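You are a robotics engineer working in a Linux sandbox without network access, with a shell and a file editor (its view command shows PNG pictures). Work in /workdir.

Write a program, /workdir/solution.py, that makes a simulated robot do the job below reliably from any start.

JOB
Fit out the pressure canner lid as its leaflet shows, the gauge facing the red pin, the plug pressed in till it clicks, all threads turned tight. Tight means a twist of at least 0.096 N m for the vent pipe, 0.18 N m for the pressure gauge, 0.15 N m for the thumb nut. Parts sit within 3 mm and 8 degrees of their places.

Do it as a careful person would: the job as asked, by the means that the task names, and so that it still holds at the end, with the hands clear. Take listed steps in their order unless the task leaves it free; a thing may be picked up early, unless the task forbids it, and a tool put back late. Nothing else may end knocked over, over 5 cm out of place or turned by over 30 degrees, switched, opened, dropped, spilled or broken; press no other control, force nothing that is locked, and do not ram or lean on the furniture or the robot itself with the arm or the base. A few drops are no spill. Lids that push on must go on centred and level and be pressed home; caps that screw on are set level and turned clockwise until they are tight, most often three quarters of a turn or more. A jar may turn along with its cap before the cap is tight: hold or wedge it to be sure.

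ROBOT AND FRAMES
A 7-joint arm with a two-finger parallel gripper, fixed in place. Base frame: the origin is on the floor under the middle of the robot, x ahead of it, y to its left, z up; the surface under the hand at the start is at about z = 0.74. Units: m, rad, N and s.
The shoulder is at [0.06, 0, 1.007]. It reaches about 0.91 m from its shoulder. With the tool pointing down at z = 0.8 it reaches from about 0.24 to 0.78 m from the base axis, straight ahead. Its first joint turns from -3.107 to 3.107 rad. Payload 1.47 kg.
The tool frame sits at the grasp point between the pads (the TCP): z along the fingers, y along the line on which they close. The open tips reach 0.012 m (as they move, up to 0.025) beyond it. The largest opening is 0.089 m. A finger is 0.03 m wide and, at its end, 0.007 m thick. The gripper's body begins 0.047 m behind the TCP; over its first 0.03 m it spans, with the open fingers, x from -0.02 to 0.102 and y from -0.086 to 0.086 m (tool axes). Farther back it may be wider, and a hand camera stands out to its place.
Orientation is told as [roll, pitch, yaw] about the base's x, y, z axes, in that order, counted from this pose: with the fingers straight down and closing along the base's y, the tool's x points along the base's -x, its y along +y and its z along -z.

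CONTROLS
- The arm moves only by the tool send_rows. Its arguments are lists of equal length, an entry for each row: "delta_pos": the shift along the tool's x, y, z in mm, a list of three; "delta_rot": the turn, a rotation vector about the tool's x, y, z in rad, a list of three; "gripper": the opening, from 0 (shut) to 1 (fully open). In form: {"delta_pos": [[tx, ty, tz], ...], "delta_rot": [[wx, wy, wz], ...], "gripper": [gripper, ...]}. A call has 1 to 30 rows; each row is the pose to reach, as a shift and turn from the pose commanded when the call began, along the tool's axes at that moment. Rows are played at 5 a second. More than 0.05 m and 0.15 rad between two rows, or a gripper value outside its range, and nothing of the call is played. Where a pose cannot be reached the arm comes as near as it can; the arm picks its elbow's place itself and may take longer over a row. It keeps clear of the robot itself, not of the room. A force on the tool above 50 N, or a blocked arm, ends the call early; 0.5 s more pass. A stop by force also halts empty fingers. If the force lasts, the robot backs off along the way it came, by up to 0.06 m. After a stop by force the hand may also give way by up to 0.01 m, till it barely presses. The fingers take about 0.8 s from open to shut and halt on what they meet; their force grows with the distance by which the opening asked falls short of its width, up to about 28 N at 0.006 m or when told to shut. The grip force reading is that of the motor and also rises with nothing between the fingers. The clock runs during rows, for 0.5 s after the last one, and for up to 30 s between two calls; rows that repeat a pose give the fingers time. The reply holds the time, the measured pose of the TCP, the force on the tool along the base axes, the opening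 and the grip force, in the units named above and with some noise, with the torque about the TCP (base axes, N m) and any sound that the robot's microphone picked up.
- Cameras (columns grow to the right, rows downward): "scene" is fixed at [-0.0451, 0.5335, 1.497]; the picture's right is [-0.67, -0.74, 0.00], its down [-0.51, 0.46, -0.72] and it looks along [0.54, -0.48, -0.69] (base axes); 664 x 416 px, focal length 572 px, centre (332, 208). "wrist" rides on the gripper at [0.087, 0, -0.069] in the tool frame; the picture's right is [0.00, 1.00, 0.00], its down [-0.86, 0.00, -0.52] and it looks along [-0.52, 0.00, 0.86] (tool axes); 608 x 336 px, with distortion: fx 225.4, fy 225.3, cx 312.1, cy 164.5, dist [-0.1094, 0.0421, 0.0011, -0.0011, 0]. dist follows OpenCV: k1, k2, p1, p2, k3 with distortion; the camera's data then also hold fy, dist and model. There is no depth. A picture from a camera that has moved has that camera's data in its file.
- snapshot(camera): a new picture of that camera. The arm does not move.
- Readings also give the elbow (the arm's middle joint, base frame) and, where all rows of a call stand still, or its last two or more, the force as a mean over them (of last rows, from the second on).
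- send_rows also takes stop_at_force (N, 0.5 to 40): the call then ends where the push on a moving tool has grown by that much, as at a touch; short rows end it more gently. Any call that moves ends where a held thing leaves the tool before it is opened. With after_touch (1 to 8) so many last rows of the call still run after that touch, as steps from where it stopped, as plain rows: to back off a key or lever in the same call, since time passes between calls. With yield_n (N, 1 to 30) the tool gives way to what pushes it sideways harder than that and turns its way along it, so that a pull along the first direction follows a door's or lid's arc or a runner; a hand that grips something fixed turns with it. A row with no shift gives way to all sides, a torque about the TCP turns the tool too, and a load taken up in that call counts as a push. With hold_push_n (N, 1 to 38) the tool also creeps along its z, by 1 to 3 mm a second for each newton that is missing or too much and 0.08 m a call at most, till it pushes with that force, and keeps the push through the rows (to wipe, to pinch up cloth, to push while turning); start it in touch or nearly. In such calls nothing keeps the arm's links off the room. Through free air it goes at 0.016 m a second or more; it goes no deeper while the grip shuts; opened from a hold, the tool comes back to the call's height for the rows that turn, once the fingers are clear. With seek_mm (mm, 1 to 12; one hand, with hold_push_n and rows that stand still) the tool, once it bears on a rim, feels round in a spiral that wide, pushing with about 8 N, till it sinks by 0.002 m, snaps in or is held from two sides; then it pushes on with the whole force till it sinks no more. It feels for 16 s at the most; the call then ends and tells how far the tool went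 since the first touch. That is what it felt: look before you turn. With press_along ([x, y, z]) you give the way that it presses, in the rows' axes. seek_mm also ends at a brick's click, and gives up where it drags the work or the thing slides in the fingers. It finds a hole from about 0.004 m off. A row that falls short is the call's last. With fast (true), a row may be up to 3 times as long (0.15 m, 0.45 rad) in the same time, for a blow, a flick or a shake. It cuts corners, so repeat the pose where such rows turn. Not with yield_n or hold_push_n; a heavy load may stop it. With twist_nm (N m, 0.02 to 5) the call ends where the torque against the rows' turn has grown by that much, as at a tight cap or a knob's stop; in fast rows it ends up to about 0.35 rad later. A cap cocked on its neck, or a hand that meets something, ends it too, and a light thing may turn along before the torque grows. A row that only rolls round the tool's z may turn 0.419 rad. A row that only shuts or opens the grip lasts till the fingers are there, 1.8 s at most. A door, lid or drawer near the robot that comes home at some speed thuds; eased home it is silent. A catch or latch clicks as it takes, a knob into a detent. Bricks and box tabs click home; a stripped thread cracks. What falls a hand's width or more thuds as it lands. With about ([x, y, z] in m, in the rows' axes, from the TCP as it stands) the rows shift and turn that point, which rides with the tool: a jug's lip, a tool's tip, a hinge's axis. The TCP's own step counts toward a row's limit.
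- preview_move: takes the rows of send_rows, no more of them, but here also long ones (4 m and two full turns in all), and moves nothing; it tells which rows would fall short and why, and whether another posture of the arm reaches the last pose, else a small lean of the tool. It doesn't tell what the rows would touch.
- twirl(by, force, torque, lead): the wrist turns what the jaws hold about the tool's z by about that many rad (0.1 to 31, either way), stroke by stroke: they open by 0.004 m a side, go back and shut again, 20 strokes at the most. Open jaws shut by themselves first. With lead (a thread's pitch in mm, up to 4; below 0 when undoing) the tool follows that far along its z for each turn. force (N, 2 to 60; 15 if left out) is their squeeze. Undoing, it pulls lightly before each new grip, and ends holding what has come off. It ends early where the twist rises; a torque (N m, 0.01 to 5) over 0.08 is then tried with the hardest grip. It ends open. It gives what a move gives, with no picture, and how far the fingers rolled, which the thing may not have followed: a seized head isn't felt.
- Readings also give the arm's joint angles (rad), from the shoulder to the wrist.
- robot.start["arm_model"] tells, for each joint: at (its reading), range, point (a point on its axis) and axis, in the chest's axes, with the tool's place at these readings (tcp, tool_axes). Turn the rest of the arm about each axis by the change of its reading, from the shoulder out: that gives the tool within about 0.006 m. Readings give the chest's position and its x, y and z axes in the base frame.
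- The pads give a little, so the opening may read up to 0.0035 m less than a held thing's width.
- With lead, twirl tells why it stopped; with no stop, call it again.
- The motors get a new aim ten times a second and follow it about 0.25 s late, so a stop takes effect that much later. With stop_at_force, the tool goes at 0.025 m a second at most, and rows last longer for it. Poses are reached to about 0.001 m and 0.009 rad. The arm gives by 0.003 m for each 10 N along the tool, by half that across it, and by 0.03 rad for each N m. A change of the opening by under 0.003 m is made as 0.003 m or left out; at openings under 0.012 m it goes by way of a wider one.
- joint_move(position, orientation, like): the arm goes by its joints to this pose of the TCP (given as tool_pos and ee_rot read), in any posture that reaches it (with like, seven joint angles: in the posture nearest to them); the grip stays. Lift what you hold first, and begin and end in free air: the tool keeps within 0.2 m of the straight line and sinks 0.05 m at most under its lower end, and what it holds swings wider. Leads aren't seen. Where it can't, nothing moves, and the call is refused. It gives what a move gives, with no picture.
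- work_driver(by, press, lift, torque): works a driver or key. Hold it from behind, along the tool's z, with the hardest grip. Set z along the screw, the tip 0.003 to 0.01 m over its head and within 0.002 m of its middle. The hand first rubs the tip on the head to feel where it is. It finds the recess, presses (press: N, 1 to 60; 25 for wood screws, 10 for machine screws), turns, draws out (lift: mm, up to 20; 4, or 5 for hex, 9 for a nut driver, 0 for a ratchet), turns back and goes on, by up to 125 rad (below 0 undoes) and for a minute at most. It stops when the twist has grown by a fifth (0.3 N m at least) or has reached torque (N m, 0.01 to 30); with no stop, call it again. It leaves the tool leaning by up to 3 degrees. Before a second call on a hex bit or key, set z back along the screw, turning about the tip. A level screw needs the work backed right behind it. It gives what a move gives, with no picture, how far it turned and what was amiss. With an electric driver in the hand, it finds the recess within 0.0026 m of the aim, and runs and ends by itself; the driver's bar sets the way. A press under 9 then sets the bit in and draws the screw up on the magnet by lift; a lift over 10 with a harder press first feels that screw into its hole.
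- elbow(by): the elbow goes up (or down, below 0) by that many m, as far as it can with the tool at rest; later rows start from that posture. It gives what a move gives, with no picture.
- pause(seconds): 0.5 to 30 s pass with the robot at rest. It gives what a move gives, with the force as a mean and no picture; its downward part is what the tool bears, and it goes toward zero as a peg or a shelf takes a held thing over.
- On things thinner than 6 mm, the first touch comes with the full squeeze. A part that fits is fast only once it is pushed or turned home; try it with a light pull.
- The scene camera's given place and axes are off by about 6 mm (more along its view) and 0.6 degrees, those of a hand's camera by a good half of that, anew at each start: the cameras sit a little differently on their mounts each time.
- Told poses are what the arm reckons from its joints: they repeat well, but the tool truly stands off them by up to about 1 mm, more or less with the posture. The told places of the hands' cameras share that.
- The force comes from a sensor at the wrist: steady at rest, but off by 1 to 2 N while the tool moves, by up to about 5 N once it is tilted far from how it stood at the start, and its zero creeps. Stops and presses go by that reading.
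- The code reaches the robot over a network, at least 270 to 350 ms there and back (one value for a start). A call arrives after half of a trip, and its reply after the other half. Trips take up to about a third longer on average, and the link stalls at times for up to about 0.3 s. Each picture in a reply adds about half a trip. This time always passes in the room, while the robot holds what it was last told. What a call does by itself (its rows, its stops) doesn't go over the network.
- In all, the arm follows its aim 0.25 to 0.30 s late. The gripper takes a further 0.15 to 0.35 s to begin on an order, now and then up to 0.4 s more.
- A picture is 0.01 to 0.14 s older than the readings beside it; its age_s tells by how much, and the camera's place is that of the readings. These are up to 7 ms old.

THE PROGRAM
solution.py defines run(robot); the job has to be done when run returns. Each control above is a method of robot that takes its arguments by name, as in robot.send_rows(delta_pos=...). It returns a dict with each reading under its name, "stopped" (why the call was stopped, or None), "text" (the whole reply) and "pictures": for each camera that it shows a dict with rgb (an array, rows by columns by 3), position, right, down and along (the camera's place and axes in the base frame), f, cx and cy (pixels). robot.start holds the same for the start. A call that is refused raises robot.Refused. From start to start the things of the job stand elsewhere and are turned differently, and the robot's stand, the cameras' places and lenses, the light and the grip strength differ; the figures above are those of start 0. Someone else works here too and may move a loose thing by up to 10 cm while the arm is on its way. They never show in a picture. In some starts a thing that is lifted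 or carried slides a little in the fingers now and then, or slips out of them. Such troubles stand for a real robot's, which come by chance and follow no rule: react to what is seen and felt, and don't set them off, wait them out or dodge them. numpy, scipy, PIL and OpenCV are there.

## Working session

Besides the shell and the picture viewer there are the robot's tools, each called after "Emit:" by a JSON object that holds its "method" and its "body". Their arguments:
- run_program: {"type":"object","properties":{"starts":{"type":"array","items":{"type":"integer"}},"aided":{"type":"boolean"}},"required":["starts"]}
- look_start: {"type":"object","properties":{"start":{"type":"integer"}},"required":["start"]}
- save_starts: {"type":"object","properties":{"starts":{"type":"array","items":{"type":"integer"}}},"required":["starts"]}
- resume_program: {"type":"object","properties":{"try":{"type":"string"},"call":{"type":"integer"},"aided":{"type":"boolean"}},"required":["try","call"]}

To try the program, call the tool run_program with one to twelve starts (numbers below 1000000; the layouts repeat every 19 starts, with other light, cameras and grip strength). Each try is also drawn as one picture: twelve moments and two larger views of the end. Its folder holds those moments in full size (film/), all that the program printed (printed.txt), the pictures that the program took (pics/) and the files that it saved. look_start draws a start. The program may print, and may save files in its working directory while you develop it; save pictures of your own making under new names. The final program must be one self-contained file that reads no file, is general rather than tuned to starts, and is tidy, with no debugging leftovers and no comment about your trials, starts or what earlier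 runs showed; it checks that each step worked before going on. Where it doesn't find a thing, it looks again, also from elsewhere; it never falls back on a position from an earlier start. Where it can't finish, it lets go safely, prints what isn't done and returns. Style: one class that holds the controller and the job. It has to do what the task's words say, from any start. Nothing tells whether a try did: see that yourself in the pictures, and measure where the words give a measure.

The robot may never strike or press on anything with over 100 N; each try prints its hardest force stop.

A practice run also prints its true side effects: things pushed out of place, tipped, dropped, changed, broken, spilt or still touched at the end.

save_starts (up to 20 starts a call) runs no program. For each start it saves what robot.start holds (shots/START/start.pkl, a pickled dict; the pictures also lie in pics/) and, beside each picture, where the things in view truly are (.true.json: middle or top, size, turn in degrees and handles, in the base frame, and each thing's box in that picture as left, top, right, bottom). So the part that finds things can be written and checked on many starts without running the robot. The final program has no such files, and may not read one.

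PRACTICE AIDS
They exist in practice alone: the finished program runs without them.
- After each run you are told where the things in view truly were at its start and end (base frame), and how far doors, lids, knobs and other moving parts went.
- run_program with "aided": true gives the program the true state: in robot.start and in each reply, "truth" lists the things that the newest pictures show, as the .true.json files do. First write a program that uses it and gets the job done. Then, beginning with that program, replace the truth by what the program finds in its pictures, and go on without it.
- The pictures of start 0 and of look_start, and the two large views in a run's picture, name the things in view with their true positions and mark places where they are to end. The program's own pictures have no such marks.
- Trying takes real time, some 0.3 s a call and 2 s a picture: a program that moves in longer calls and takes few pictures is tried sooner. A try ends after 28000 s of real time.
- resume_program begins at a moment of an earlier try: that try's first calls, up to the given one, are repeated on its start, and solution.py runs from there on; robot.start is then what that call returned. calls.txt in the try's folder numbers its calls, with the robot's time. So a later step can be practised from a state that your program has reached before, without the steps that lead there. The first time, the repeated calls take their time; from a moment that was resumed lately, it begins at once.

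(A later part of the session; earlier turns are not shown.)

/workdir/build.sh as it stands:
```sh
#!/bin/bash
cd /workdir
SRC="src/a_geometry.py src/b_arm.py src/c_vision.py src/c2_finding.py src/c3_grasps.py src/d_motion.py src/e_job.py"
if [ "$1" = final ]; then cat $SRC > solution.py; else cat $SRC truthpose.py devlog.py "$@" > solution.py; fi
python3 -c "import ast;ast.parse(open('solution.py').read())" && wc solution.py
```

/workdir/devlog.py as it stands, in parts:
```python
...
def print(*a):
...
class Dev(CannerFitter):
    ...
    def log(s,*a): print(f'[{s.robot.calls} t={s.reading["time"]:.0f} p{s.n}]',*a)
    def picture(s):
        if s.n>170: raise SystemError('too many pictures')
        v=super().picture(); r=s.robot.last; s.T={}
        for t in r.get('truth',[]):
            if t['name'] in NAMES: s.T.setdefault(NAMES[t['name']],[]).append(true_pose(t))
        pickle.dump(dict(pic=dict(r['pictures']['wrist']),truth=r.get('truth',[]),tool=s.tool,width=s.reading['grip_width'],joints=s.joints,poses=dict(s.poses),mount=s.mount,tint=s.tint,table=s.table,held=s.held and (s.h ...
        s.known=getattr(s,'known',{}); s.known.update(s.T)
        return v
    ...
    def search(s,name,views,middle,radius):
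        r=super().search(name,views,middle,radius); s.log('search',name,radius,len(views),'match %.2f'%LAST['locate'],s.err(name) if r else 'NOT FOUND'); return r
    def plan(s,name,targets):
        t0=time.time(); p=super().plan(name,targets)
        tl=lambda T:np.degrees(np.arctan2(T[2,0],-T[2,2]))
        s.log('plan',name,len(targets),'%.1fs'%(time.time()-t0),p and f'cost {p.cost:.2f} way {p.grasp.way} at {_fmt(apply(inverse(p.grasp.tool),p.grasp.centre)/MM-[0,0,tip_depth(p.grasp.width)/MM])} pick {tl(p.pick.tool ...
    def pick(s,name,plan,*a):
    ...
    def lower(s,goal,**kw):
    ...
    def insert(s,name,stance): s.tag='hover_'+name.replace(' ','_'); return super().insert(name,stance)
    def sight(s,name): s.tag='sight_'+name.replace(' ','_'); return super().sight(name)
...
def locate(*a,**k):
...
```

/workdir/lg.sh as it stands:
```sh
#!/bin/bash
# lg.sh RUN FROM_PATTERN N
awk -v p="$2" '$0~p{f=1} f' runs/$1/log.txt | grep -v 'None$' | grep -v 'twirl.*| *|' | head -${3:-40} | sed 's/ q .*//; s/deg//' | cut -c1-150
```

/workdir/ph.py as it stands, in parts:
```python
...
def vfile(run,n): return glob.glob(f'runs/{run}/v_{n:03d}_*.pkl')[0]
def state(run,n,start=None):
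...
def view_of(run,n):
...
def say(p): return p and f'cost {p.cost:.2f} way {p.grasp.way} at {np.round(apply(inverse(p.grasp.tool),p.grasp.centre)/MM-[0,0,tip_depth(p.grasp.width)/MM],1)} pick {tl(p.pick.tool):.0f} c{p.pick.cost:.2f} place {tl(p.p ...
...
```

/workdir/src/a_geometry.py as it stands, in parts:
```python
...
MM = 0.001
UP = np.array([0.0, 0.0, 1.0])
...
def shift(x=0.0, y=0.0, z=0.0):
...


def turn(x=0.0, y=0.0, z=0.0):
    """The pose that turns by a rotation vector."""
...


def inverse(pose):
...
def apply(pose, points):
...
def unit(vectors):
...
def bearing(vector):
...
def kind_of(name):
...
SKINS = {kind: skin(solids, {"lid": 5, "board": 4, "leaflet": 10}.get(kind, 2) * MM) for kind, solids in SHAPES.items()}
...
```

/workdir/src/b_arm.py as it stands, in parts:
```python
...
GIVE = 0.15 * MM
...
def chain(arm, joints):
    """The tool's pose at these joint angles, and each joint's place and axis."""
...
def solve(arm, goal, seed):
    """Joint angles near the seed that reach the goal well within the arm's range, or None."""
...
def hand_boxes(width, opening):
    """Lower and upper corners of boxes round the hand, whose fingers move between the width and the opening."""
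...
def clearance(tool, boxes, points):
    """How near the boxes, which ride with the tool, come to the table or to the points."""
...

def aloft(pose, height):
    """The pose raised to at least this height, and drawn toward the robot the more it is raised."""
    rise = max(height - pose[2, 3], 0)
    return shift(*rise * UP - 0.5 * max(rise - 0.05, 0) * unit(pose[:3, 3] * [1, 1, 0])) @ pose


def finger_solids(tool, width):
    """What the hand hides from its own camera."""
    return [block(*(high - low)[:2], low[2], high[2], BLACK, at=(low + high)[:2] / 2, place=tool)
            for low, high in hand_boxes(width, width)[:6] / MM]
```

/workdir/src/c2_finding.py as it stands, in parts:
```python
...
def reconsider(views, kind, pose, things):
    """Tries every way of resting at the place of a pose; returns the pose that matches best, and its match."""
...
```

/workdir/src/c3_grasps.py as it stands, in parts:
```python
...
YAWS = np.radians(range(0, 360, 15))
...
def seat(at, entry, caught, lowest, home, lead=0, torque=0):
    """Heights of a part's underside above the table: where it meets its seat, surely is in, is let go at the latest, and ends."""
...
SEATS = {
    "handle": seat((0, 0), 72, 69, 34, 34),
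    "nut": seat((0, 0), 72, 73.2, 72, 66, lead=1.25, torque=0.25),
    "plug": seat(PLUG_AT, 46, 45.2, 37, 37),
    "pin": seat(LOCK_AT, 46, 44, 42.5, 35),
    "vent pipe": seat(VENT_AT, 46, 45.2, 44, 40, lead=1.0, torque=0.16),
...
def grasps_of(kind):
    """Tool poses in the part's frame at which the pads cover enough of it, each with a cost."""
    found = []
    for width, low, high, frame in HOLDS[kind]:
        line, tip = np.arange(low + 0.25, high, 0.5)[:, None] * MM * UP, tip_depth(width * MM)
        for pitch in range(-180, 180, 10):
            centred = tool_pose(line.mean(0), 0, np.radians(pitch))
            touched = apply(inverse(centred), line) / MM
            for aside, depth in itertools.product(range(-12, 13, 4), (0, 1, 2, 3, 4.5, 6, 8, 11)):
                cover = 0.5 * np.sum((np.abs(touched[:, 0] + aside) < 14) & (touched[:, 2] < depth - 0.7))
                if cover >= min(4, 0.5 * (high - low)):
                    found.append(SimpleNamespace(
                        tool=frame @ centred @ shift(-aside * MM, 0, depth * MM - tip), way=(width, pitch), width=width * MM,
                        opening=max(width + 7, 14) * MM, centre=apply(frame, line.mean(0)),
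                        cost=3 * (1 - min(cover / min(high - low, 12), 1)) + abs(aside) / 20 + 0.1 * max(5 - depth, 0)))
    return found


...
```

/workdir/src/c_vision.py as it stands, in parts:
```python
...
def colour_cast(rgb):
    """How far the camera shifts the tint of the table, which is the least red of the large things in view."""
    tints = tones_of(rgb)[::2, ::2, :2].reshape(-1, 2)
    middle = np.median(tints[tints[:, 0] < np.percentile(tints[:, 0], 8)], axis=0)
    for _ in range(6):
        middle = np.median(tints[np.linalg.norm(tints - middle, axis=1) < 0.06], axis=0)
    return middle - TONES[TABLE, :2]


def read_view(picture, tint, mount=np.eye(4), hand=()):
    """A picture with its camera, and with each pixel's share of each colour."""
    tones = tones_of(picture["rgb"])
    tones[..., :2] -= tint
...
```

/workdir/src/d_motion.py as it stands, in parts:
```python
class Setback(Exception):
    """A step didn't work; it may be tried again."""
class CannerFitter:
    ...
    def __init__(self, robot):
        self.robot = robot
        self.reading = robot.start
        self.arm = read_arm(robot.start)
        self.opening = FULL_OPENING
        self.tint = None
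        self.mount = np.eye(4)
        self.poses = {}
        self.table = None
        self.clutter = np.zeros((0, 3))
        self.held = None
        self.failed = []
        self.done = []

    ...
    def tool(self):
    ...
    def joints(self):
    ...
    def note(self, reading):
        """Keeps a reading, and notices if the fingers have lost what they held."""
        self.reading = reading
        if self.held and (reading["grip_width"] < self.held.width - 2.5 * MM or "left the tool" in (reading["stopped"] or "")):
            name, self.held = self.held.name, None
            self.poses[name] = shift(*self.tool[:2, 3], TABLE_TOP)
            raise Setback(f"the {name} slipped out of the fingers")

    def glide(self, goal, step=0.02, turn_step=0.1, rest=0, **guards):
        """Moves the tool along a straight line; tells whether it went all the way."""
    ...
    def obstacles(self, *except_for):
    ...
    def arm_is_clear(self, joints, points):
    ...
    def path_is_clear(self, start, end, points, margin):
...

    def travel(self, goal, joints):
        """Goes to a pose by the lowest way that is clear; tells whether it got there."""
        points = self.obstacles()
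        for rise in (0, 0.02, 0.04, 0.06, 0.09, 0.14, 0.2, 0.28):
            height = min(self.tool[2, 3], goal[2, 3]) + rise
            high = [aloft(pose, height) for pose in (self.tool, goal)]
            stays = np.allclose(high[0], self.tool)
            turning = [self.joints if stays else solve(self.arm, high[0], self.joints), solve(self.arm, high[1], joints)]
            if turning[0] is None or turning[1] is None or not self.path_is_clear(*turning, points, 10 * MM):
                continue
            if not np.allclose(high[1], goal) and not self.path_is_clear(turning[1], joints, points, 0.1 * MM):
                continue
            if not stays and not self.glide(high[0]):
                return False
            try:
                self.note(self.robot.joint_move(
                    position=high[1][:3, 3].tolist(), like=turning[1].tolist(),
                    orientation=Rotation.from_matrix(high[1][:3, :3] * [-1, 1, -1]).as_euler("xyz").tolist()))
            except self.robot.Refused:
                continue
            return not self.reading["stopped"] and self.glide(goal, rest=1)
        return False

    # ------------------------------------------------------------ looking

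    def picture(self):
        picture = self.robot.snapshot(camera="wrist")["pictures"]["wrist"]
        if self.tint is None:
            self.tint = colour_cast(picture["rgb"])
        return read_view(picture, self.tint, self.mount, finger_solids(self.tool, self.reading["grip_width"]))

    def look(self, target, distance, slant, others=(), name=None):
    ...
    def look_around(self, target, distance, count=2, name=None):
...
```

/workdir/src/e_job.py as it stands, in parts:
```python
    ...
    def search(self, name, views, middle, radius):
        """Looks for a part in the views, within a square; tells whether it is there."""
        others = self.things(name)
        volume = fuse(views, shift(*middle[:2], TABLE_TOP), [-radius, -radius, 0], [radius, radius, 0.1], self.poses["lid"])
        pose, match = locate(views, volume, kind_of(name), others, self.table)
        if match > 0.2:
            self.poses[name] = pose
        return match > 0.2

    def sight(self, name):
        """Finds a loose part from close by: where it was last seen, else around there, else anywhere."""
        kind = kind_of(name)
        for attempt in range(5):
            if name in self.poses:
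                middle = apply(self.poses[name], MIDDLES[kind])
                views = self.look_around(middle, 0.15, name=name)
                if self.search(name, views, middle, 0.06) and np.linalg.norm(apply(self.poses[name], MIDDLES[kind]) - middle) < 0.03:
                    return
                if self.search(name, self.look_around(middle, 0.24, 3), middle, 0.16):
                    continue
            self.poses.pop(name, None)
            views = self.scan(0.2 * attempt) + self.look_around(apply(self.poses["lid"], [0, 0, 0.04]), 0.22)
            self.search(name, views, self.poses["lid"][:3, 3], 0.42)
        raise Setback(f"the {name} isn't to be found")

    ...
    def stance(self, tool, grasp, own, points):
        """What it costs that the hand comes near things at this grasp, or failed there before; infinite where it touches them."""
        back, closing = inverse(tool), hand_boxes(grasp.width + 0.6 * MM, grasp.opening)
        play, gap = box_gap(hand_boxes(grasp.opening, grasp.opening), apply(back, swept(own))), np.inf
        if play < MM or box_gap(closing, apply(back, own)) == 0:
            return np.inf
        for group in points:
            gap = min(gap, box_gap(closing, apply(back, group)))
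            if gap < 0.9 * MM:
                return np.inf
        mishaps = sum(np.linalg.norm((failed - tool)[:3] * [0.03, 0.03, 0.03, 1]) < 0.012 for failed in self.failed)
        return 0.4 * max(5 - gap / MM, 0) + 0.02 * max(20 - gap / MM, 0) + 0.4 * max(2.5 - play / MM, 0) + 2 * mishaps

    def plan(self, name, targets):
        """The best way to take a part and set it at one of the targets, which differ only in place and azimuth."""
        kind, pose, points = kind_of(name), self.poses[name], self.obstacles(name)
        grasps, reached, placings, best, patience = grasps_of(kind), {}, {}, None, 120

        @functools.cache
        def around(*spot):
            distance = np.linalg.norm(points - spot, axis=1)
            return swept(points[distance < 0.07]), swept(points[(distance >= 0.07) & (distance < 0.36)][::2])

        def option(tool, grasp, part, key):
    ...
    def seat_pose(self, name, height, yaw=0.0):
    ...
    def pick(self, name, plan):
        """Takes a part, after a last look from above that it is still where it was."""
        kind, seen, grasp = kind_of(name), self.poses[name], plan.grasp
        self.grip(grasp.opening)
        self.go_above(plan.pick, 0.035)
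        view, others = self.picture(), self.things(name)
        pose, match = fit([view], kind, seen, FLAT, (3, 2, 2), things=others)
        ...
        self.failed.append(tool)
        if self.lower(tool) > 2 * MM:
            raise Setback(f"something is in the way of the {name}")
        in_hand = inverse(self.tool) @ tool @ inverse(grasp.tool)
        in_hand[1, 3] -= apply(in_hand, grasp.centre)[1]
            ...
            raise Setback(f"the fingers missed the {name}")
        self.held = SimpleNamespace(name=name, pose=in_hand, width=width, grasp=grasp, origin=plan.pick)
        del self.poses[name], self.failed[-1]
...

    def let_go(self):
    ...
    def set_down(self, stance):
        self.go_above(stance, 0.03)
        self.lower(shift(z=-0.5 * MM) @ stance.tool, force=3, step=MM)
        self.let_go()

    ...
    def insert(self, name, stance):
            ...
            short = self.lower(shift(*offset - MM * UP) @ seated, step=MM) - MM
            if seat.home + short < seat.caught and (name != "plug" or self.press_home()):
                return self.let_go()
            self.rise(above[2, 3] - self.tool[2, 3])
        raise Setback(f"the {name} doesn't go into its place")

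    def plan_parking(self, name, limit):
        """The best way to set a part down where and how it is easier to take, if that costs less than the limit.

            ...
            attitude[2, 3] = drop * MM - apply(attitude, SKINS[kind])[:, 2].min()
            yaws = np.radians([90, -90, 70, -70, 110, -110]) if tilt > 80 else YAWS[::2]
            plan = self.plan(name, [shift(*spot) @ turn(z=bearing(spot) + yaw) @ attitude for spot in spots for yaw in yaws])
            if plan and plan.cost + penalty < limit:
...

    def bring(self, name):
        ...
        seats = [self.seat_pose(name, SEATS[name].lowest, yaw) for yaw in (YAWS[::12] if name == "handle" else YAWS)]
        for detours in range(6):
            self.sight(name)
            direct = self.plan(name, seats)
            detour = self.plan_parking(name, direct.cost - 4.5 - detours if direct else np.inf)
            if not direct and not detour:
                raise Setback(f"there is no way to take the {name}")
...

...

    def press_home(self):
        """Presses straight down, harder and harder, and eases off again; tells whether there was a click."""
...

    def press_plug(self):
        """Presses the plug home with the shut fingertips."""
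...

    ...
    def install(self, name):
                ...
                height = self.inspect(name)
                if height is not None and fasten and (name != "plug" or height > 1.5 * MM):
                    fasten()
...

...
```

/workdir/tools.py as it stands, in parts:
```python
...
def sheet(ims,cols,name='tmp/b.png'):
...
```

```bash
cd /workdir && python3 - <<'E'
def sub(p,pairs):
    s=open(p).read()
    for a,b in pairs:
        assert a in s,(p,a)
        s=s.replace(a,b)
    open(p,'w').write(s)
def block(p,a,b,new):
    s=open(p).read(); i=s.index(a); j=s.index(b,i) if b else len(s); open(p,'w').write(s[:i]+new+s[j:])
block('src/b_arm.py','def aloft(','def finger_solids','''def aloft(arm, pose, joints, height):
    """A pose and its posture raised to this height: straight and a little toward the robot, or else by the shoulder."""
    rise = height - pose[2, 3]
    if rise < MM:
        return pose, joints
    high = shift(*rise * UP - 0.5 * max(rise - 0.05, 0) * unit(pose[:3, 3] * [1, 1, 0])) @ pose
    raised = solve(arm, high, joints)
    if raised is None:
        raised = joints - np.eye(7)[1] * rise / np.linalg.norm(pose[:2, 3])
        high = chain(arm, raised)[0]
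    return high, raised


''')
block('src/d_motion.py','    def travel(','    # ------------------------------------------------------------ looking','''    def swing(self, goal, joints):
        """Moves by the joints to a pose, in halves where the robot won't do it in one go."""
        try:
            self.note(self.robot.joint_move(position=goal[:3, 3].tolist(), like=joints.tolist(),
                                            orientation=Rotation.from_matrix(goal[:3, :3] * [-1, 1, -1]).as_euler("xyz").tolist()))
        except self.robot.Refused:
            halfway = (self.joints + joints) / 2
            return np.abs(joints - halfway).max() > 0.2 and self.swing(chain(self.arm, halfway)[0], halfway) and self.swing(goal, joints)
        return not self.reading["stopped"]

    def travel(self, goal, joints):
        """Goes to a pose by the lowest way that is clear; tells whether it got there."""
        points, here = self.obstacles(), self.tool
        for rise in (0, 0.02, 0.04, 0.06, 0.09, 0.14, 0.2, 0.28):
            height = min(here[2, 3], goal[2, 3]) + rise
            (up, first), (over, last) = aloft(self.arm, here, self.joints, height), aloft(self.arm, goal, joints, height)
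            if (self.path_is_clear(first, last, points, 10 * MM)
                    and (np.allclose(up[:2], here[:2]) or self.path_is_clear(self.joints, first, points, 0.1 * MM))
                    and (over is goal or self.path_is_clear(last, joints, points, 0.1 * MM))):
                return (up is here or self.glide(up)) and self.swing(over, last) and self.glide(goal, rest=1)
        return False

''')
sub('src/d_motion.py',[('''        self.reading = reading
        if self.held''','''        self.reading = reading
        self.clicked = self.clicked or any(sound in str(reading.get("heard")) for sound in ("snap", "click"))
        if self.held'''),("        self.failed = []\n","        self.clicked = False\n        self.failed = []\n"),
('"""Keeps a reading, and notices if the fingers have lost what they held."""','"""Keeps a reading, and notices a click, or that the fingers have lost what they held."""')])
sub('src/c3_grasps.py',[("centre=apply(frame, line.mean(0)),","centre=apply(frame, line.mean(0)), cover=cover * MM,")])
sub('src/e_job.py',[
('''        pose, match = locate(views, volume, kind_of(name), others, self.table)
        if match > 0.2:
            self.poses[name] = pose
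''','''        pose, match = locate(views, volume, kind_of(name), others, self.table)
        if match > 0.2:
            self.poses[name] = reconsider(views, kind_of(name), pose, others)[0]
'''),
("views = self.look_around(middle, 0.15, name=name)\n                if self.search","views = self.look_around(middle, 0.15, 3, name)\n                if self.search"),
("mishaps = sum(np.linalg.norm((failed - tool)[:3] * [0.03, 0.03, 0.03, 1]) < 0.012 for failed in self.failed)",
 "mishaps = sum(np.linalg.norm((failed - tool)[:3, 3]) < 0.02 and np.abs((failed * tool)[:3, :3].sum(0)).min() > 0.97\n                      for failed in self.failed)"),
("+ 2 * mishaps","+ 3 * mishaps"),
("    def plan(self, name, targets):\n        \"\"\"The best way to take a part and set it at one of the targets, which differ only in place and azimuth.\"\"\"\n        kind, pose, points = kind_of(name), self.poses[name], self.obstacles(name)",
 "    def plan(self, name, pose, targets):\n        \"\"\"The best way to take a part at a pose and set it at one of the targets, which differ only in place and azimuth.\"\"\"\n        kind, points = kind_of(name), self.obstacles(name)"),
("if tilt > 80 else","if tilt > 50 else"),
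("plan = self.plan(name, [shift(*spot) @ turn(z=bearing(spot) + yaw) @ attitude for spot in spots for yaw in yaws])",
 "targets = [shift(*spot) @ turn(z=bearing(spot) + yaw) @ attitude for spot in spots for yaw in yaws]\n            plan = self.plan(name, self.poses[name], targets)"),
('''        for detours in range(6):
            self.sight(name)
            direct = self.plan(name, seats)
            detour = self.plan_parking(name, direct.cost - 4.5 - detours if direct else np.inf)
''','''        for _ in range(6):
            self.sight(name)
            direct = self.plan(name, self.poses[name], seats)
            detour = self.plan_parking(name, direct.cost - 4.5 if direct else np.inf)
            if direct and detour:
                onward = self.plan(name, detour.place.tool @ inverse(detour.grasp.tool), seats)
                detour = detour if onward and onward.cost < direct.cost - 1.5 else None
'''),
("if self.lower(tool) > 2 * MM:\n            raise Setback(f\"something is in the way of the {name}\")\n        in_hand","if self.lower(tool) > np.clip(grasp.cover - 3.5 * MM, 1.5 * MM, 4 * MM):\n            raise Setback(f\"something is in the way of the {name}\")\n        in_hand"),
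("        self.held = SimpleNamespace(name=name,","        self.clicked = False\n        self.held = SimpleNamespace(name=name,"),
("self.lower(shift(z=-0.5 * MM) @ stance.tool, force=3, step=MM)","self.lower(shift(z=-0.5 * MM) @ stance.tool @ inverse(self.held.pose @ self.held.grasp.tool), force=3, step=MM)"),
('''            if seat.home + short < seat.caught and (name != "plug" or self.press_home()):
                return self.let_go()
''','''            if seat.home + short < seat.caught:
                if name == "plug":
                    self.press_home(PUSHES if self.tool[2, 2] < -0.9 else PUSHES[:1])
                if name != "plug" or self.tool[2, 3] - seated[2, 3] < 4 * MM:
                    return self.let_go()
'''),
("        self.press_home()\n        self.rise(0.03)","        self.press_home(PUSHES)\n        self.rise(0.03)\n        if not self.clicked:\n            raise Setback(\"the plug hasn't clicked\")"),
('(name != "plug" or height > 1.5 * MM)','not (name == "plug" and self.clicked)'),
])
block('src/e_job.py','    def press_home','    def press_plug','''    def press_home(self, forces):
        """Presses straight down, harder and harder until there is a click, and eases off again."""
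        down, idle = (-self.tool[2, :3]).tolist(), np.array(self.reading["wrist_force"])
        for force in (*forces, 1):
            if not self.clicked or force == 1:
                relief = GIVE * (self.reading["wrist_force"] - idle) * [1, 1, 0]
                self.glide(shift(*relief) @ self.tool, rest=8, hold_push_n=force, press_along=down)

''')
sub('src/c3_grasps.py',[("TAPS = ","PUSHES = (10, 18, 25, 30, 34, 38, 38)\nTAPS = ")])
sub('devlog.py',[("def plan(s,name,targets):\n        t0=time.time(); p=super().plan(name,targets)","def plan(s,name,pose,targets):\n        t0=time.time(); p=super().plan(name,pose,targets)\n        if not p: return p"),
("s.log('plan',name,len(targets),","s.log('plan',name,'%.0f>%.0f'%tuple(np.degrees(np.arccos(np.clip([pose[2,2],targets[0][2,2]],-1,1)))),"),
("        if s.n>170","        if s.n>200 or s.tag.startswith('sight') and getattr(s,'lost',0)>4"),
("r=super().search(name,views,middle,radius);","r=super().search(name,views,middle,radius); s.lost=0 if r else getattr(s,'lost',0)+1;")])
E
./build.sh
```

```text
 1400  8788 75586 solution.py
```

Emit:
{"method": "run_program", "body": {"starts": [102,100,104], "aided": true}}

```text
start 102: the program ran to its end; ended at 1597 s after 649 calls; force stops 0; side effects: none; picture: runs/020_start102/film.png
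truly, at the start (base frame, m): lid handle middle [0.272, 0.694, 0.756], turned 48.0 degrees; lock pin middle [0.462, 0.323, 0.751], turned 108.0 degrees; regulator weight middle [0.114, 0.573, 0.76], turned -6.0 degrees; weight ring middle [0.139, 0.468, 0.744], turned 80.0 degrees; weight ring middle [0.218, 0.61, 0.744], turned 83.0 degrees; gauge washer middle [0.185, 0.532, 0.756], turned -50.0 degrees; thumb nut middle [0.198, 0.686, 0.746], turned 177.0 degrees; safety plug middle [0.586, 0.316, 0.749], turned -56.0 degrees; vent pipe middle [0.396, 0.219, 0.75], turned -33.0 degrees; pressure gauge middle [0.627, 0.337, 0.75], turned 179.0 degrees; long rail middle [0.064, 0.615, 0.762], turned -45.0 degrees; long rail middle [0.032, 0.647, 0.762], turned -45.0 degrees; washer rest middle [0.185, 0.532, 0.747], turned -50.0 degrees; short rail middle [0.16, 0.712, 0.762], turned -45.0 degrees; long rail middle [0.16, 0.776, 0.762], turned -45.0 degrees; towel holder middle [-0.025, 0.824, 0.749], turned -45.0 degrees
truly, at the end (base frame, m): lid handle middle [0.369, 0.454, 0.79], turned -44.0 degrees; lock pin middle [0.321, 0.403, 0.786], turned 139.0 degrees; regulator weight middle [0.389, 0.379, 0.82], turned -6.0 degrees; weight ring middle [0.389, 0.379, 0.82], turned 49.0 degrees; weight ring middle [0.389, 0.379, 0.811], turned 67.0 degrees; gauge washer middle [0.416, 0.5, 0.787], turned -51.0 degrees; thumb nut middle [0.369, 0.453, 0.812], turned -12.0 degrees; safety plug middle [0.296, 0.472, 0.787], turned 4.0 degrees; pressure gauge middle [0.277, 0.695, 0.75], turned 2.0 degrees; short rail middle [0.16, 0.712, 0.762], turned -45.0 degrees; short rail middle [0.225, 0.776, 0.762], turned -45.0 degrees; long rail middle [0.16, 0.776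, 0.762], turned -45.0 degrees; washer rest middle [0.185, 0.532, 0.747], turned -50.0 degrees; long rail middle [0.064, 0.615, 0.762], turned -45.0 degrees; long rail middle [0.032, 0.647, 0.762], turned -45.0 degrees; pressure canner lid middle [0.369, 0.453, 0.776], turned -44.0 degrees
Stopped, as the gauge couldn't be fitted. Not done: gauge.

start 100: the program ran to its end; ended at 1847 s after 831 calls; force stops 0; side effects: none; picture: runs/020_start100/film.png
truly, at the start (base frame, m): lid handle middle [0.323, 0.565, 0.756], turned 43.0 degrees; lock pin middle [0.673, 0.345, 0.751], turned 18.0 degrees; regulator weight middle [0.191, 0.52, 0.76], turned 152.0 degrees; weight ring middle [0.102, 0.485, 0.744], turned -26.0 degrees; weight ring middle [0.285, 0.632, 0.744], turned 34.0 degrees; gauge washer middle [0.154, 0.425, 0.756], turned -65.0 degrees; thumb nut middle [0.149, 0.559, 0.746], turned 75.0 degrees; safety plug middle [0.478, 0.298, 0.749], turned 125.0 degrees; vent pipe middle [0.629, 0.269, 0.75], turned 74.0 degrees; pressure gauge middle [0.583, 0.315, 0.792], turned -45.0 degrees; pressure canner lid middle [0.371, 0.385, 0.776], turned -45.0 degrees; washer rest middle [0.154, 0.425, 0.747], turned -65.0 degrees; canner lid leaflet middle [0.54, 0.554, 0.883], turned -45.0 degrees; long rail middle [0.064, 0.544, 0.762], turned -45.0 degrees; fittings board middle [0.527, 0.258, 0.753], turned -45.0 degrees; short rail middle [0.16, 0.641, 0.762], turned -45.0 degrees
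truly, at the end (base frame, m): lid handle middle [0.373, 0.386, 0.79], turned -45.0 degrees; lock pin middle [0.323, 0.336, 0.786], turned 94.0 degrees; regulator weight middle [0.394, 0.313, 0.82], turned 91.0 degrees; weight ring middle [0.394, 0.313, 0.82], turned -58.0 degrees; weight ring middle [0.394, 0.312, 0.811], turned 65.0 degrees; gauge washer middle [0.419, 0.433, 0.787], turned -112.0 degrees; thumb nut middle [0.373, 0.386, 0.812], turned -164.0 degrees; safety plug middle [0.3, 0.405, 0.787], turned 29.0 degrees; vent pipe middle [0.393, 0.312, 0.801], turned -14.0 degrees; pressure gauge middle [0.483, 0.281, 0.763], turned 71.0 degrees; short rail middle [0.225, 0.706, 0.762], turned -45.0 degrees; short rail middle [0.16, 0.641, 0.762], turned -45.0 degrees; long rail middle [0.16, 0.705, 0.762], turned -45.0 degrees; long rail middle [0.064, 0.544, 0.762], turned -45.0 degrees; canner lid leaflet middle [0.54, 0.554, 0.883], turned -45.0 degrees; long rail middle [0.032, 0.576, 0.762], turned -45.0 degrees
Stopped too many pictures

start 104: the program ran to its end; ended at 307 s after 158 calls; force stops 0; side effects: none; picture: runs/020_start104/film.png
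truly, at the start (base frame, m): lid handle middle [0.202, 0.697, 0.756], turned -145.0 degrees; lock pin middle [0.39, 0.25, 0.751], turned -153.0 degrees; regulator weight middle [0.274, 0.771, 0.76], turned 151.0 degrees; weight ring middle [0.214, 0.631, 0.744], turned -37.0 degrees; weight ring middle [0.277, 0.652, 0.744], turned -54.0 degrees; gauge washer middle [0.08, 0.447, 0.756], turned -52.0 degrees; thumb nut middle [0.116, 0.607, 0.746], turned -47.0 degrees; safety plug middle [0.287, 0.209, 0.749], turned 33.0 degrees; vent pipe middle [0.255, 0.273, 0.75], turned 138.0 degrees; pressure gauge middle [0.438, 0.233, 0.768], turned 105.0 degrees; long rail middle [0.028, 0.58, 0.762], turned -45.0 degrees; long rail middle [-0.004, 0.612, 0.762], turned -45.0 degrees; washer rest middle [0.08, 0.447, 0.747], turned -52.0 degrees; short rail middle [0.125, 0.677, 0.762], turned -45.0 degrees; long rail middle [0.125, 0.74, 0.762], turned -45.0 degrees; towel holder middle [-0.06, 0.788, 0.749], turned -45.0 degrees
truly, at the end (base frame, m): lid handle middle [0.241, 0.219, 0.756], turned 159.0 degrees; lock pin middle [0.39, 0.25, 0.751], turned -153.0 degrees; regulator weight middle [0.274, 0.771, 0.76], turned 151.0 degrees; weight ring middle [0.214, 0.631, 0.744], turned -37.0 degrees; weight ring middle [0.277, 0.652, 0.744], turned -54.0 degrees; gauge washer middle [0.08, 0.447, 0.756], turned -52.0 degrees; safety plug middle [0.298, 0.204, 0.749], turned 41.0 degrees; vent pipe middle [0.253, 0.276, 0.75], turned 125.0 degrees; pressure gauge middle [0.438, 0.233, 0.768], turned 105.0 degrees; pressure canner lid middle [0.336, 0.421, 0.776], turned -45.0 degrees; fittings board middle [0.505, 0.282, 0.753], turned -44.0 degrees; washer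 rest middle [0.08, 0.447, 0.747], turned -52.0 degrees; canner lid leaflet middle [0.505, 0.589, 0.883], turned -45.0 degrees
Stopped, as the handle couldn't be fitted. Not done: handle, nut, plug, pin, vent pipe, regulator, first ring, second ring, washer, gauge.
```

```bash
cd /workdir; ./lg.sh 020_start102 'search gauge' 32; echo; echo ==== 104; ./lg.sh 020_start104 'survey' 24
```

```text
[530 t=1227 p99] search gauge 0.06 3 match 0.48 at 98.2 -264.8 10.3 tilt 90 err 0.7 -1.3 0.2 0
[530 t=1227 p99] plan gauge 90>90 1.5s cost 5.40 way (52, -120) at -8.0 0.0 -0.0 pick 60 c1.65 place 60 c0.02
[530 t=1227 p99] plan gauge 90>90 1.4s cost 5.38 way (52, -120) at -8.0 0.0 -0.0 pick 60 c1.65 place 60 c0.00
[539 t=1257 p100] picked gauge width 52.0 match 0.59
Trying again: the way is blocked.
   [543] t=1266 send_rows z 155.4 w 88.8 F -0.3 -0.2 -0.3 M [0.02, -0.02, -0.02] |  | thud 
[571 t=1300 p110] search gauge 0.42 10 match 0.56 at 108.2 236.1 10.4 tilt 90 err 0.3 -0.2 0.3 0
[580 t=1335 p113] search gauge 0.06 3 match 0.59 at 107.8 236.3 10.7 tilt 90 err -0.1 -0.4 0.6 0
[580 t=1335 p113] plan gauge 90>90 0.7s cost 0.67 way (52, -170) at 0.0 0.0 -4.5 pick 10 c0.17 place 10 c0.00
[580 t=1335 p113] plan gauge 90>90 1.9s cost 0.69 way (52, -10) at 0.0 0.0 -4.5 pick -10 c0.18 place -10 c0.00
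Trying again: the way is blocked.
[592 t=1379 p116] search gauge 0.06 3 match 0.57 at 107.9 236.3 10.7 tilt 90 err -0.0 -0.3 0.6 0
[592 t=1379 p116] plan gauge 90>90 0.8s cost 0.66 way (52, -170) at 0.0 0.0 -4.5 pick 10 c0.18 place 10 c0.00
[592 t=1379 p116] plan gauge 90>90 1.8s cost 0.69 way (52, -10) at 0.0 0.0 -4.5 pick -10 c0.18 place -10 c0.00
Trying again: the way is blocked.
[603 t=1416 p119] search gauge 0.06 3 match 0.59 at 107.9 236.3 10.6 tilt 90 err -0.1 -0.3 0.5 0
[603 t=1416 p119] plan gauge 90>90 0.8s cost 0.67 way (52, -170) at 0.0 0.0 -4.5 pick 10 c0.18 place 10 c0.00
[603 t=1416 p119] plan gauge 90>90 2.0s cost 0.69 way (52, -10) at 0.0 0.0 -4.5 pick -10 c0.18 place -10 c0.00
Trying again: the way is blocked.
[614 t=1459 p122] search gauge 0.06 3 match 0.57 at 107.9 236.3 10.7 tilt 90 err -0.1 -0.2 0.6 0
[614 t=1459 p122] plan gauge 90>90 0.7s cost 0.66 way (52, -170) at 0.0 0.0 -4.5 pick 10 c0.18 place 10 c0.00
[614 t=1459 p122] plan gauge 90>90 1.9s cost 0.69 way (52, -10) at 0.0 0.0 -4.5 pick -10 c0.19 place -10 c0.00
Trying again: the way is blocked.
[625 t=1496 p125] search gauge 0.06 3 match 0.58 at 107.9 236.3 10.5 tilt 90 err -0.0 -0.2 0.4 0
[625 t=1496 p125] plan gauge 90>90 1.1s cost 0.71 way (52, -170) at 0.0 0.0 -4.5 pick 10 c0.17 place 10 c0.00
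[625 t=1496 p125] plan gauge 90>90 1.9s cost 0.69 way (52, -10) at 0.0 0.0 -4.5 pick -10 c0.18 place -10 c0.00
Trying again: the way is blocked.
[636 t=1539 p128] search gauge 0.06 3 match 0.58 at 107.9 236.3 10.6 tilt 90 err -0.0 -0.2 0.5 0
[636 t=1539 p128] plan gauge 90>90 1.3s cost 0.70 way (52, -170) at 0.0 0.0 -4.5 pick 10 c0.17 place 10 c0.00
[636 t=1539 p128] plan gauge 90>90 2.2s cost 0.69 way (52, -10) at 0.0 0.0 -4.5 pick -10 c0.18 place -10 c0.00
Trying again: the way is blocked.
[647 t=1583 p131] search gauge 0.06 3 match 0.56 at 107.9 236.3 10.4 tilt 90 err -0.1 -0.3 0.3 0

==== 104
[36 t=51 p12] survey 56s mount 2.5 2.0 0.4 clutter 15978
     leaflet at 239.4 0.1 144.5 tilt 0 err 3.2 3.2 0.0 0 ******
     nut at -23.8 286.9 4.2 tilt 180 err 1.6 0.4 -2.4 180 ******
     plug at -184.7 -113.0 11.4 tilt 99 err -0.7 1.7 1.9 99 ******
[46 t=88 p15] search handle 0.06 3 match 0.31 at 99.6 289.8 16.5 tilt 0 err 0.8 -0.4 0.5 0
[46 t=88 p15] plan handle 0>0 2.2s cost 2.01 way (75, -40) at -0.0 0.0 -6.0 pick -40 c0.50 place -40 c0.23
[55 t=112 p16] picked handle width 75.9 match 0.39
Trying again: the way is blocked.
   [58] t=136 send_rows z 160.1 w 88.8 F -0.5 0.0 0.0 M [0.01, -0.06, 0.0] |  | thud 
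[74 t=158 p22] search handle 0.42 6 match 0.26 at -210.0 -76.0 16.0 tilt 180 err 1.3 0.0 -0.0 0
[85 t=180 p25] search handle 0.06 3 match 0.23 at -210.1 -76.2 16.4 tilt 180 err 1.4 -0.2 0.4 0
Trying again: there is no way to take the handle.
[97 t=201 p28] search handle 0.06 3 match 0.25 at -210.1 -76.1 16.5 tilt 180 err 1.3 -0.1 0.5 0
Trying again: there is no way to take the handle.
[109 t=221 p31] search handle 0.06 3 match 0.25 at -210.2 -76.2 16.7 tilt 180 err 1.3 -0.2 0.7 0
Trying again: there is no way to take the handle.
[121 t=242 p34] search handle 0.06 3 match 0.26 at -210.0 -76.1 16.4 tilt 180 err 1.4 -0.0 0.4 0
Trying again: there is no way to take the handle.
[133 t=261 p37] search handle 0.06 3 match 0.26 at -210.0 -76.1 16.4 tilt 180 err 1.4 -0.1 0.4 0
Trying again: there is no way to take the handle.
[145 t=282 p40] search handle 0.06 3 match 0.25 at -210.1 -76.1 16.1 tilt 180 err 1.3 -0.1 0.1 0
Trying again: there is no way to take the handle.
[157 t=301 p43] search handle 0.06 3 match 0.26 at -210.1 -76.1 16.5 tilt 180 err 1.2 -0.1 0.5 0
Trying again: there is no way to take the handle.
```

```bash
cd /workdir && ./lg.sh 020_start100 'search gauge' 45
```

```text
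[578 t=1416 p106] search gauge 0.06 3 match 0.30 at 96.8 -199.5 53.7 tilt 0 err 0.9 -0.0 1.5 0
[578 t=1416 p106] plan gauge 0>0 1.4s cost 0.07 way (52, 90) at 0.0 0.0 -6.0 pick 0 c0.03 place 0 c0.00
[586 t=1438 p107] picked gauge width 52.0 match 0.51
[589 t=1442 p108] hold gauge match 0.17 shift 0.0 0.0 0.0 rot -0.0 -0.1 0.0 at 66.4 0.7 102.4 tilt 0 err 0.1 1.0 0.3 0
[589 t=1442 p108]    lid 1 match 0.59 1.2 -0.1 0.7 -0.10
[592 t=1448 p108]    lowered: part at 66.2 0.3 56.2 F 0.2 -0.7 0.4
[595 t=1452 p108]    lowered: part at 67.3 -0.3 56.1 F 0.4 -0.6 0.5
[598 t=1457 p108]    lowered: part at 66.1 0.7 56.0 F 0.1 -1.1 0.5
[601 t=1462 p108]    lowered: part at 66.0 0.9 56.2 F 0.4 -0.8 0.5
[604 t=1466 p108]    lowered: part at 64.4 -0.2 54.6 F 0.5 -0.6 -2.2
[607 t=1470 p108]    lowered: part at 65.7 -0.8 55.1 F -0.6 -1.6 -1.8
[610 t=1475 p108]    lowered: part at 65.9 -1.1 55.0 F -1.3 -2.3 0.1
[613 t=1480 p108]    lowered: part at 67.8 2.1 56.8 F 0.5 -0.9 0.2
[616 t=1484 p108]    lowered: part at 64.8 1.5 56.6 F 0.3 -0.9 0.3
[619 t=1488 p108]    lowered: part at 64.1 -0.9 55.4 F 1.4 0.0 -2.1
[622 t=1494 p108]    lowered: part at 65.8 -0.7 55.9 F 0.3 -1.1 -0.1
[625 t=1498 p108]    lowered: part at 66.4 -1.6 56.6 F 0.6 -1.0 -0.3
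[628 t=1502 p108]    lowered: part at 68.3 0.1 56.9 F 0.7 -0.6 0.3
Trying again: the gauge doesn't go into its place.
[633 t=1511 p108]    lowered: part at 95.8 -198.9 29.6 F 0.8 -0.9 0.3
[647 t=1536 p111] search gauge 0.06 3 match 0.06 NOT FOUND
[657 t=1554 p114] search gauge 0.16 3 match 0.13 NOT FOUND
[687 t=1598 p124] search gauge 0.42 10 match 0.12 NOT FOUND
[717 t=1648 p134] search gauge 0.42 10 match 0.28 at 162.6 -177.7 55.8 tilt 4 err 132.6 96.5 33.3 66 ******
[727 t=1672 p137] search gauge 0.06 3 match 0.04 NOT FOUND
[736 t=1688 p140] search gauge 0.16 3 match 0.19 NOT FOUND
[767 t=1736 p150] search gauge 0.42 10 match 0.13 NOT FOUND
[797 t=1784 p160] search gauge 0.42 10 match 0.17 NOT FOUND
[827 t=1834 p170] search gauge 0.42 10 match 0.10 NOT FOUND
Trying again: the gauge isn't to be found.
Stopped too many pictures
```

```bash
cd /workdir && cat > tmp/p4.py <<'E'
import sys; sys.path.insert(0,'.')
from ph import *
def setat(F,tool,joints,w):
    F.reading={'tool_pos':tool[:3,3],'ee_rot':Rotation.from_matrix(tool[:3,:3]*[-1,1,-1]).as_euler('xyz'),'joint angles':joints,'grip_width':w}
def why(F,a,b,points,margin):
    w=F.reading['grip_width']; boxes=hand_boxes(w,w)
    if F.held:
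        load=apply(F.held.pose,SKINS[kind_of(F.held.name)]); boxes=np.vstack([boxes,[[load.min(0),load.max(0)]]])
    Q=np.linspace(a,b,int(np.abs(b-a).max()/0.05)+3)[1:]
    for k,q in enumerate(Q):
        T=chain(F.arm,q)[0]
        if clearance(T,boxes,points)<margin:
            i=np.argmin([clearance(T,boxes[j:j+1],points) for j in range(len(boxes))]); L=apply(inverse(T),points); d=np.linalg.norm(np.maximum(np.maximum(boxes[i,0]-L,L-boxes[i,1]),0),axis=1)
            return f'{k}/{len(Q)} box{i} {d.min()/MM:.0f} at {np.round(apply(inverse(F.poses["lid"]),points[d.argmin()])/MM)}'
        if not F.arm_is_clear(q,points): return f'{k}/{len(Q)} arm'
    return 'ok'
def trav(F,goal,joints):
    points=F.obstacles(); here=F.tool; print('from',F.joints,'to',joints)
    for rise in (0, 0.02, 0.04, 0.06, 0.09, 0.14, 0.2, 0.28):
        height=min(here[2,3],goal[2,3])+rise
        (up,first),(over,last)=aloft(F.arm,here,F.joints,height),aloft(F.arm,goal,joints,height)
        print(rise,'|',why(F,F.joints,first,points,1e-4),'|',why(F,first,last,points,0.01),'|',why(F,last,joints,points,1e-4))
if __name__=='__main__':
    F=state('020_start104',15); name='handle'
    p=F.plan(name,F.poses[name],[F.seat_pose(name,SEATS[name].lowest,y) for y in YAWS[::12]]); print(say(p))
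    tool=shift(z=0.03)@p.pick.tool; setat(F,tool,solve(F.arm,tool,p.pick.joints),0.076)
    F.held=SimpleNamespace(name=name,pose=inverse(p.grasp.tool)); del F.poses[name]
    goal=shift(z=0.072+0.014-0.034)@p.place.tool; trav(F,goal,solve(F.arm,goal,p.place.joints))
    F=state('020_start102',115); name='gauge'
    p=F.plan_parking(name,np.inf); print(say(p)); setat(F,F.v['tool'],F.v['joints'],0.059)
    goal=shift(z=0.035)@p.pick.tool; trav(F,goal,solve(F.arm,goal,p.pick.joints))
E
OMP_NUM_THREADS=1 python3 tmp/p4.py
```

```text
cost 2.01 way (75, -40) at [-0.  0. -6.] pick -40 c0.50 place -40 c0.23 q [0.9 1.  0.  1.1 0.1 1.8 0.1]
from [ 1.254  0.802 -0.     1.505  1.029  0.646  1.416] to [0.935 0.895 0.    1.048 0.101 1.889 0.147]
0 | ok | 0/27 box11 5 at [ 58. 319.  45.] | ok
0.02 | 1/2 box11 0 at [ 79. 313.  66.] | 0/28 box11 0 at [ 79. 313.  66.] | ok
0.04 | 0/3 box11 0 at [ 79. 313.  66.] | 0/28 box11 0 at [ 73. 310.  81.] | ok
0.06 | 0/4 box11 0 at [ 79. 313.  66.] | 0/29 box11 8 at [ 76. 307.  87.] | ok
0.09 | 0/6 box11 0 at [ 79. 313.  66.] | ok | ok
0.14 | 0/9 box11 0 at [ 79. 313.  66.] | ok | ok
0.2 | 0/12 box11 0 at [ 79. 313.  66.] | ok | ok
0.28 | 0/16 box11 0 at [ 79. 313.  66.] | ok | ok
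cost 0.67 way (52, -170) at [ 0.   0.  -4.5] pick 10 c0.17 place 10 c0.00 q [ 1.2  0.7  0.   1.6  0.2  0.8 -1.3]
from [1.166 0.817 0.002 1.253 0.258 0.935 2.068] to [ 1.256  1.014  0.     1.022  0.07   0.942 -0.371]
0 | ok | 43/50 box5 9 at [ 89. 310.  87.] | ok
0.02 | ok | ok | ok
0.04 | ok | ok | ok
0.06 | ok | ok | ok
0.09 | ok | ok | ok
0.14 | ok | ok | ok
0.2 | ok | ok | ok
0.28 | ok | ok | ok
```

```bash
cd /workdir && sed -n 578,594p runs/020_start102/calls.txt | tr '\n' ';'; cat > tmp/p5.py <<'E'
import sys; sys.path.insert(0,'.'); sys.path.insert(0,'tmp')
from p4 import *
F=state('020_start102',112); name='gauge'
F.poses[name]=pk(vfile('020_start102',113))['poses'][name]
p=F.plan_parking(name,np.inf); print(say(p)); setat(F,F.v['tool'],F.v['joints'],0.059)
goal=shift(z=0.035)@p.pick.tool; trav(F,goal,solve(F.arm,goal,p.pick.joints))
c=apply(inverse(F.poses['lid']),F.clutter)/MM
im=np.zeros((760,600,3),np.uint8)
for q in c[np.argsort(c[:,2])]: cv2.circle(im,(int(q[0]+280),int(420-q[1])),2,cv2.applyColorMap(np.uint8([[q[2]*2.8]]),cv2.COLORMAP_JET)[0,0].tolist(),-1)
w=view_of('020_start102',110)
sheet([im[:380],w.raw['pic']['rgb'][...,::-1].copy()],2)
E
OMP_NUM_THREADS=1 python3 tmp/p5.py
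```

```text
578 1343.6 s send_rows;579 1354.3 s joint_move;580 1355.5 s send_rows;581 1357.5 s send_rows;582 1357.9 s snapshot;583 1366.9 s send_rows;584 1371.4 s joint_move;585 1372.6 s send_rows;586 1372.9 s snapshot;587 1377.5 s joint_move;588 1378.7 s send_rows;589 1379.1 s snapshot;590 1387.7 s send_rows;591 1397.5 s joint_move;592 1398.8 s send_rows;593 1400.8 s send_rows;594 1401.1 s snapshot;cost 0.67 way (52, -170) at [ 0.   0.  -4.5] pick 10 c0.17 place 10 c0.00 q [ 1.2  0.7  0.   1.6  0.2  0.8 -1.3]
from [ 1.339  0.785  0.031  1.314 -0.279  0.881 -2.145] to [ 1.256  1.014  0.     1.022  0.07   0.942 -0.371]
0 | ok | 36/37 box5 8 at [ 77. 310.  84.] | ok
0.02 | ok | ok | ok
0.04 | ok | ok | ok
0.06 | ok | ok | ok
0.09 | ok | ok | ok
0.14 | ok | ok | ok
0.2 | ok | ok | ok
0.28 | ok | ok | ok
```

View /workdir/tmp/b.png

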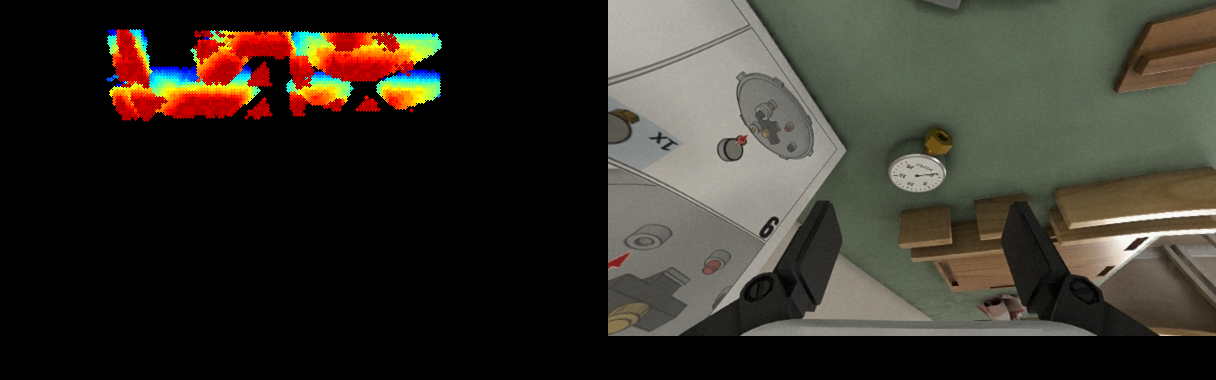

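```bash
cd /workdir && cat > tmp/p5.py <<'E'
import sys; sys.path.insert(0,'.'); sys.path.insert(0,'tmp')
from p4 import *
F=state('020_start102',99); name='gauge'
p=F.plan_parking(name,np.inf); print(say(p), apply(inverse(F.poses['lid']),p.place.tool[:3,3])/MM)
tool=shift(z=0.03)@p.pick.tool; setat(F,tool,solve(F.arm,tool,p.pick.joints),0.052)
F.held=SimpleNamespace(name=name,pose=inverse(p.grasp.tool)); del F.poses[name]
goal=shift(z=0.03)@p.place.tool; trav(F,goal,solve(F.arm,goal,p.place.joints))
print(F.poses.keys())
E
OMP_NUM_THREADS=1 python3 tmp/p5.py; grep -n 'picked gauge' -A3 runs/020_start102/log.txt | cut -c1-150;  sed -n 532,542p runs/020_start102/calls.txt | tr '\n' ';'
```

```text
cost 5.40 way (52, -120) at [-8.  0. -0.] pick 60 c1.65 place 60 c0.02 q [ 0.   0.4  0.   2.4  1.3  1.1 -2.8] [-154.294 -215.121   28.557]
from [ 0.273  0.797 -0.     1.635  1.403  1.002 -2.305] to [ 0.029  0.313 -0.     2.442  1.297  1.114 -2.709]
0 | 0/2 box11 1 at [  99. -228.   15.] | 0/18 box11 2 at [  87. -228.   15.] | ok
0.02 | ok | 0/18 box11 9 at [  79. -227.   15.] | ok
0.04 | ok | 1/18 box11 10 at [  65. -223.   75.] | ok
0.06 | ok | 1/17 box11 5 at [  65. -223.   75.] | ok
0.09 | ok | 8/17 box11 9 at [ -61. -216.   87.] | ok
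0.14 | ok | ok | ok
0.2 | ok | ok | ok
0.28 | ok | ok | ok
dict_keys(['lid', 'leaflet', 'board', 'rest', 'handle', 'nut', 'plug', 'pin', 'vent pipe', 'regulator', 'first ring', 'second ring', 'washer'])
113:[539 t=1257 p100] picked gauge width 52.0 match 0.59
114-Trying again: the way is blocked.
115-   [543] t=1266 send_rows z 155.4 w 88.8 F -0.3 -0.2 -0.3 M [0.02, -0.02, -0.02] |  | thud 
116-[571 t=1300 p110] search gauge 0.42 10 match 0.56 at 108.2 236.1 10.4 tilt 90 err 0.3 -0.2 0.3 0deg
532 1247.5 s snapshot;533 1250.8 s send_rows;534 1252.8 s send_rows;535 1255.2 s send_rows;536 1256.8 s send_rows;537 1260.2 s send_rows;538 1262.4 s joint_move;539 1264.1 s send_rows;540 1266.1 s send_rows;541 1266.5 s snapshot;542 1268.5 s joint_move;
```

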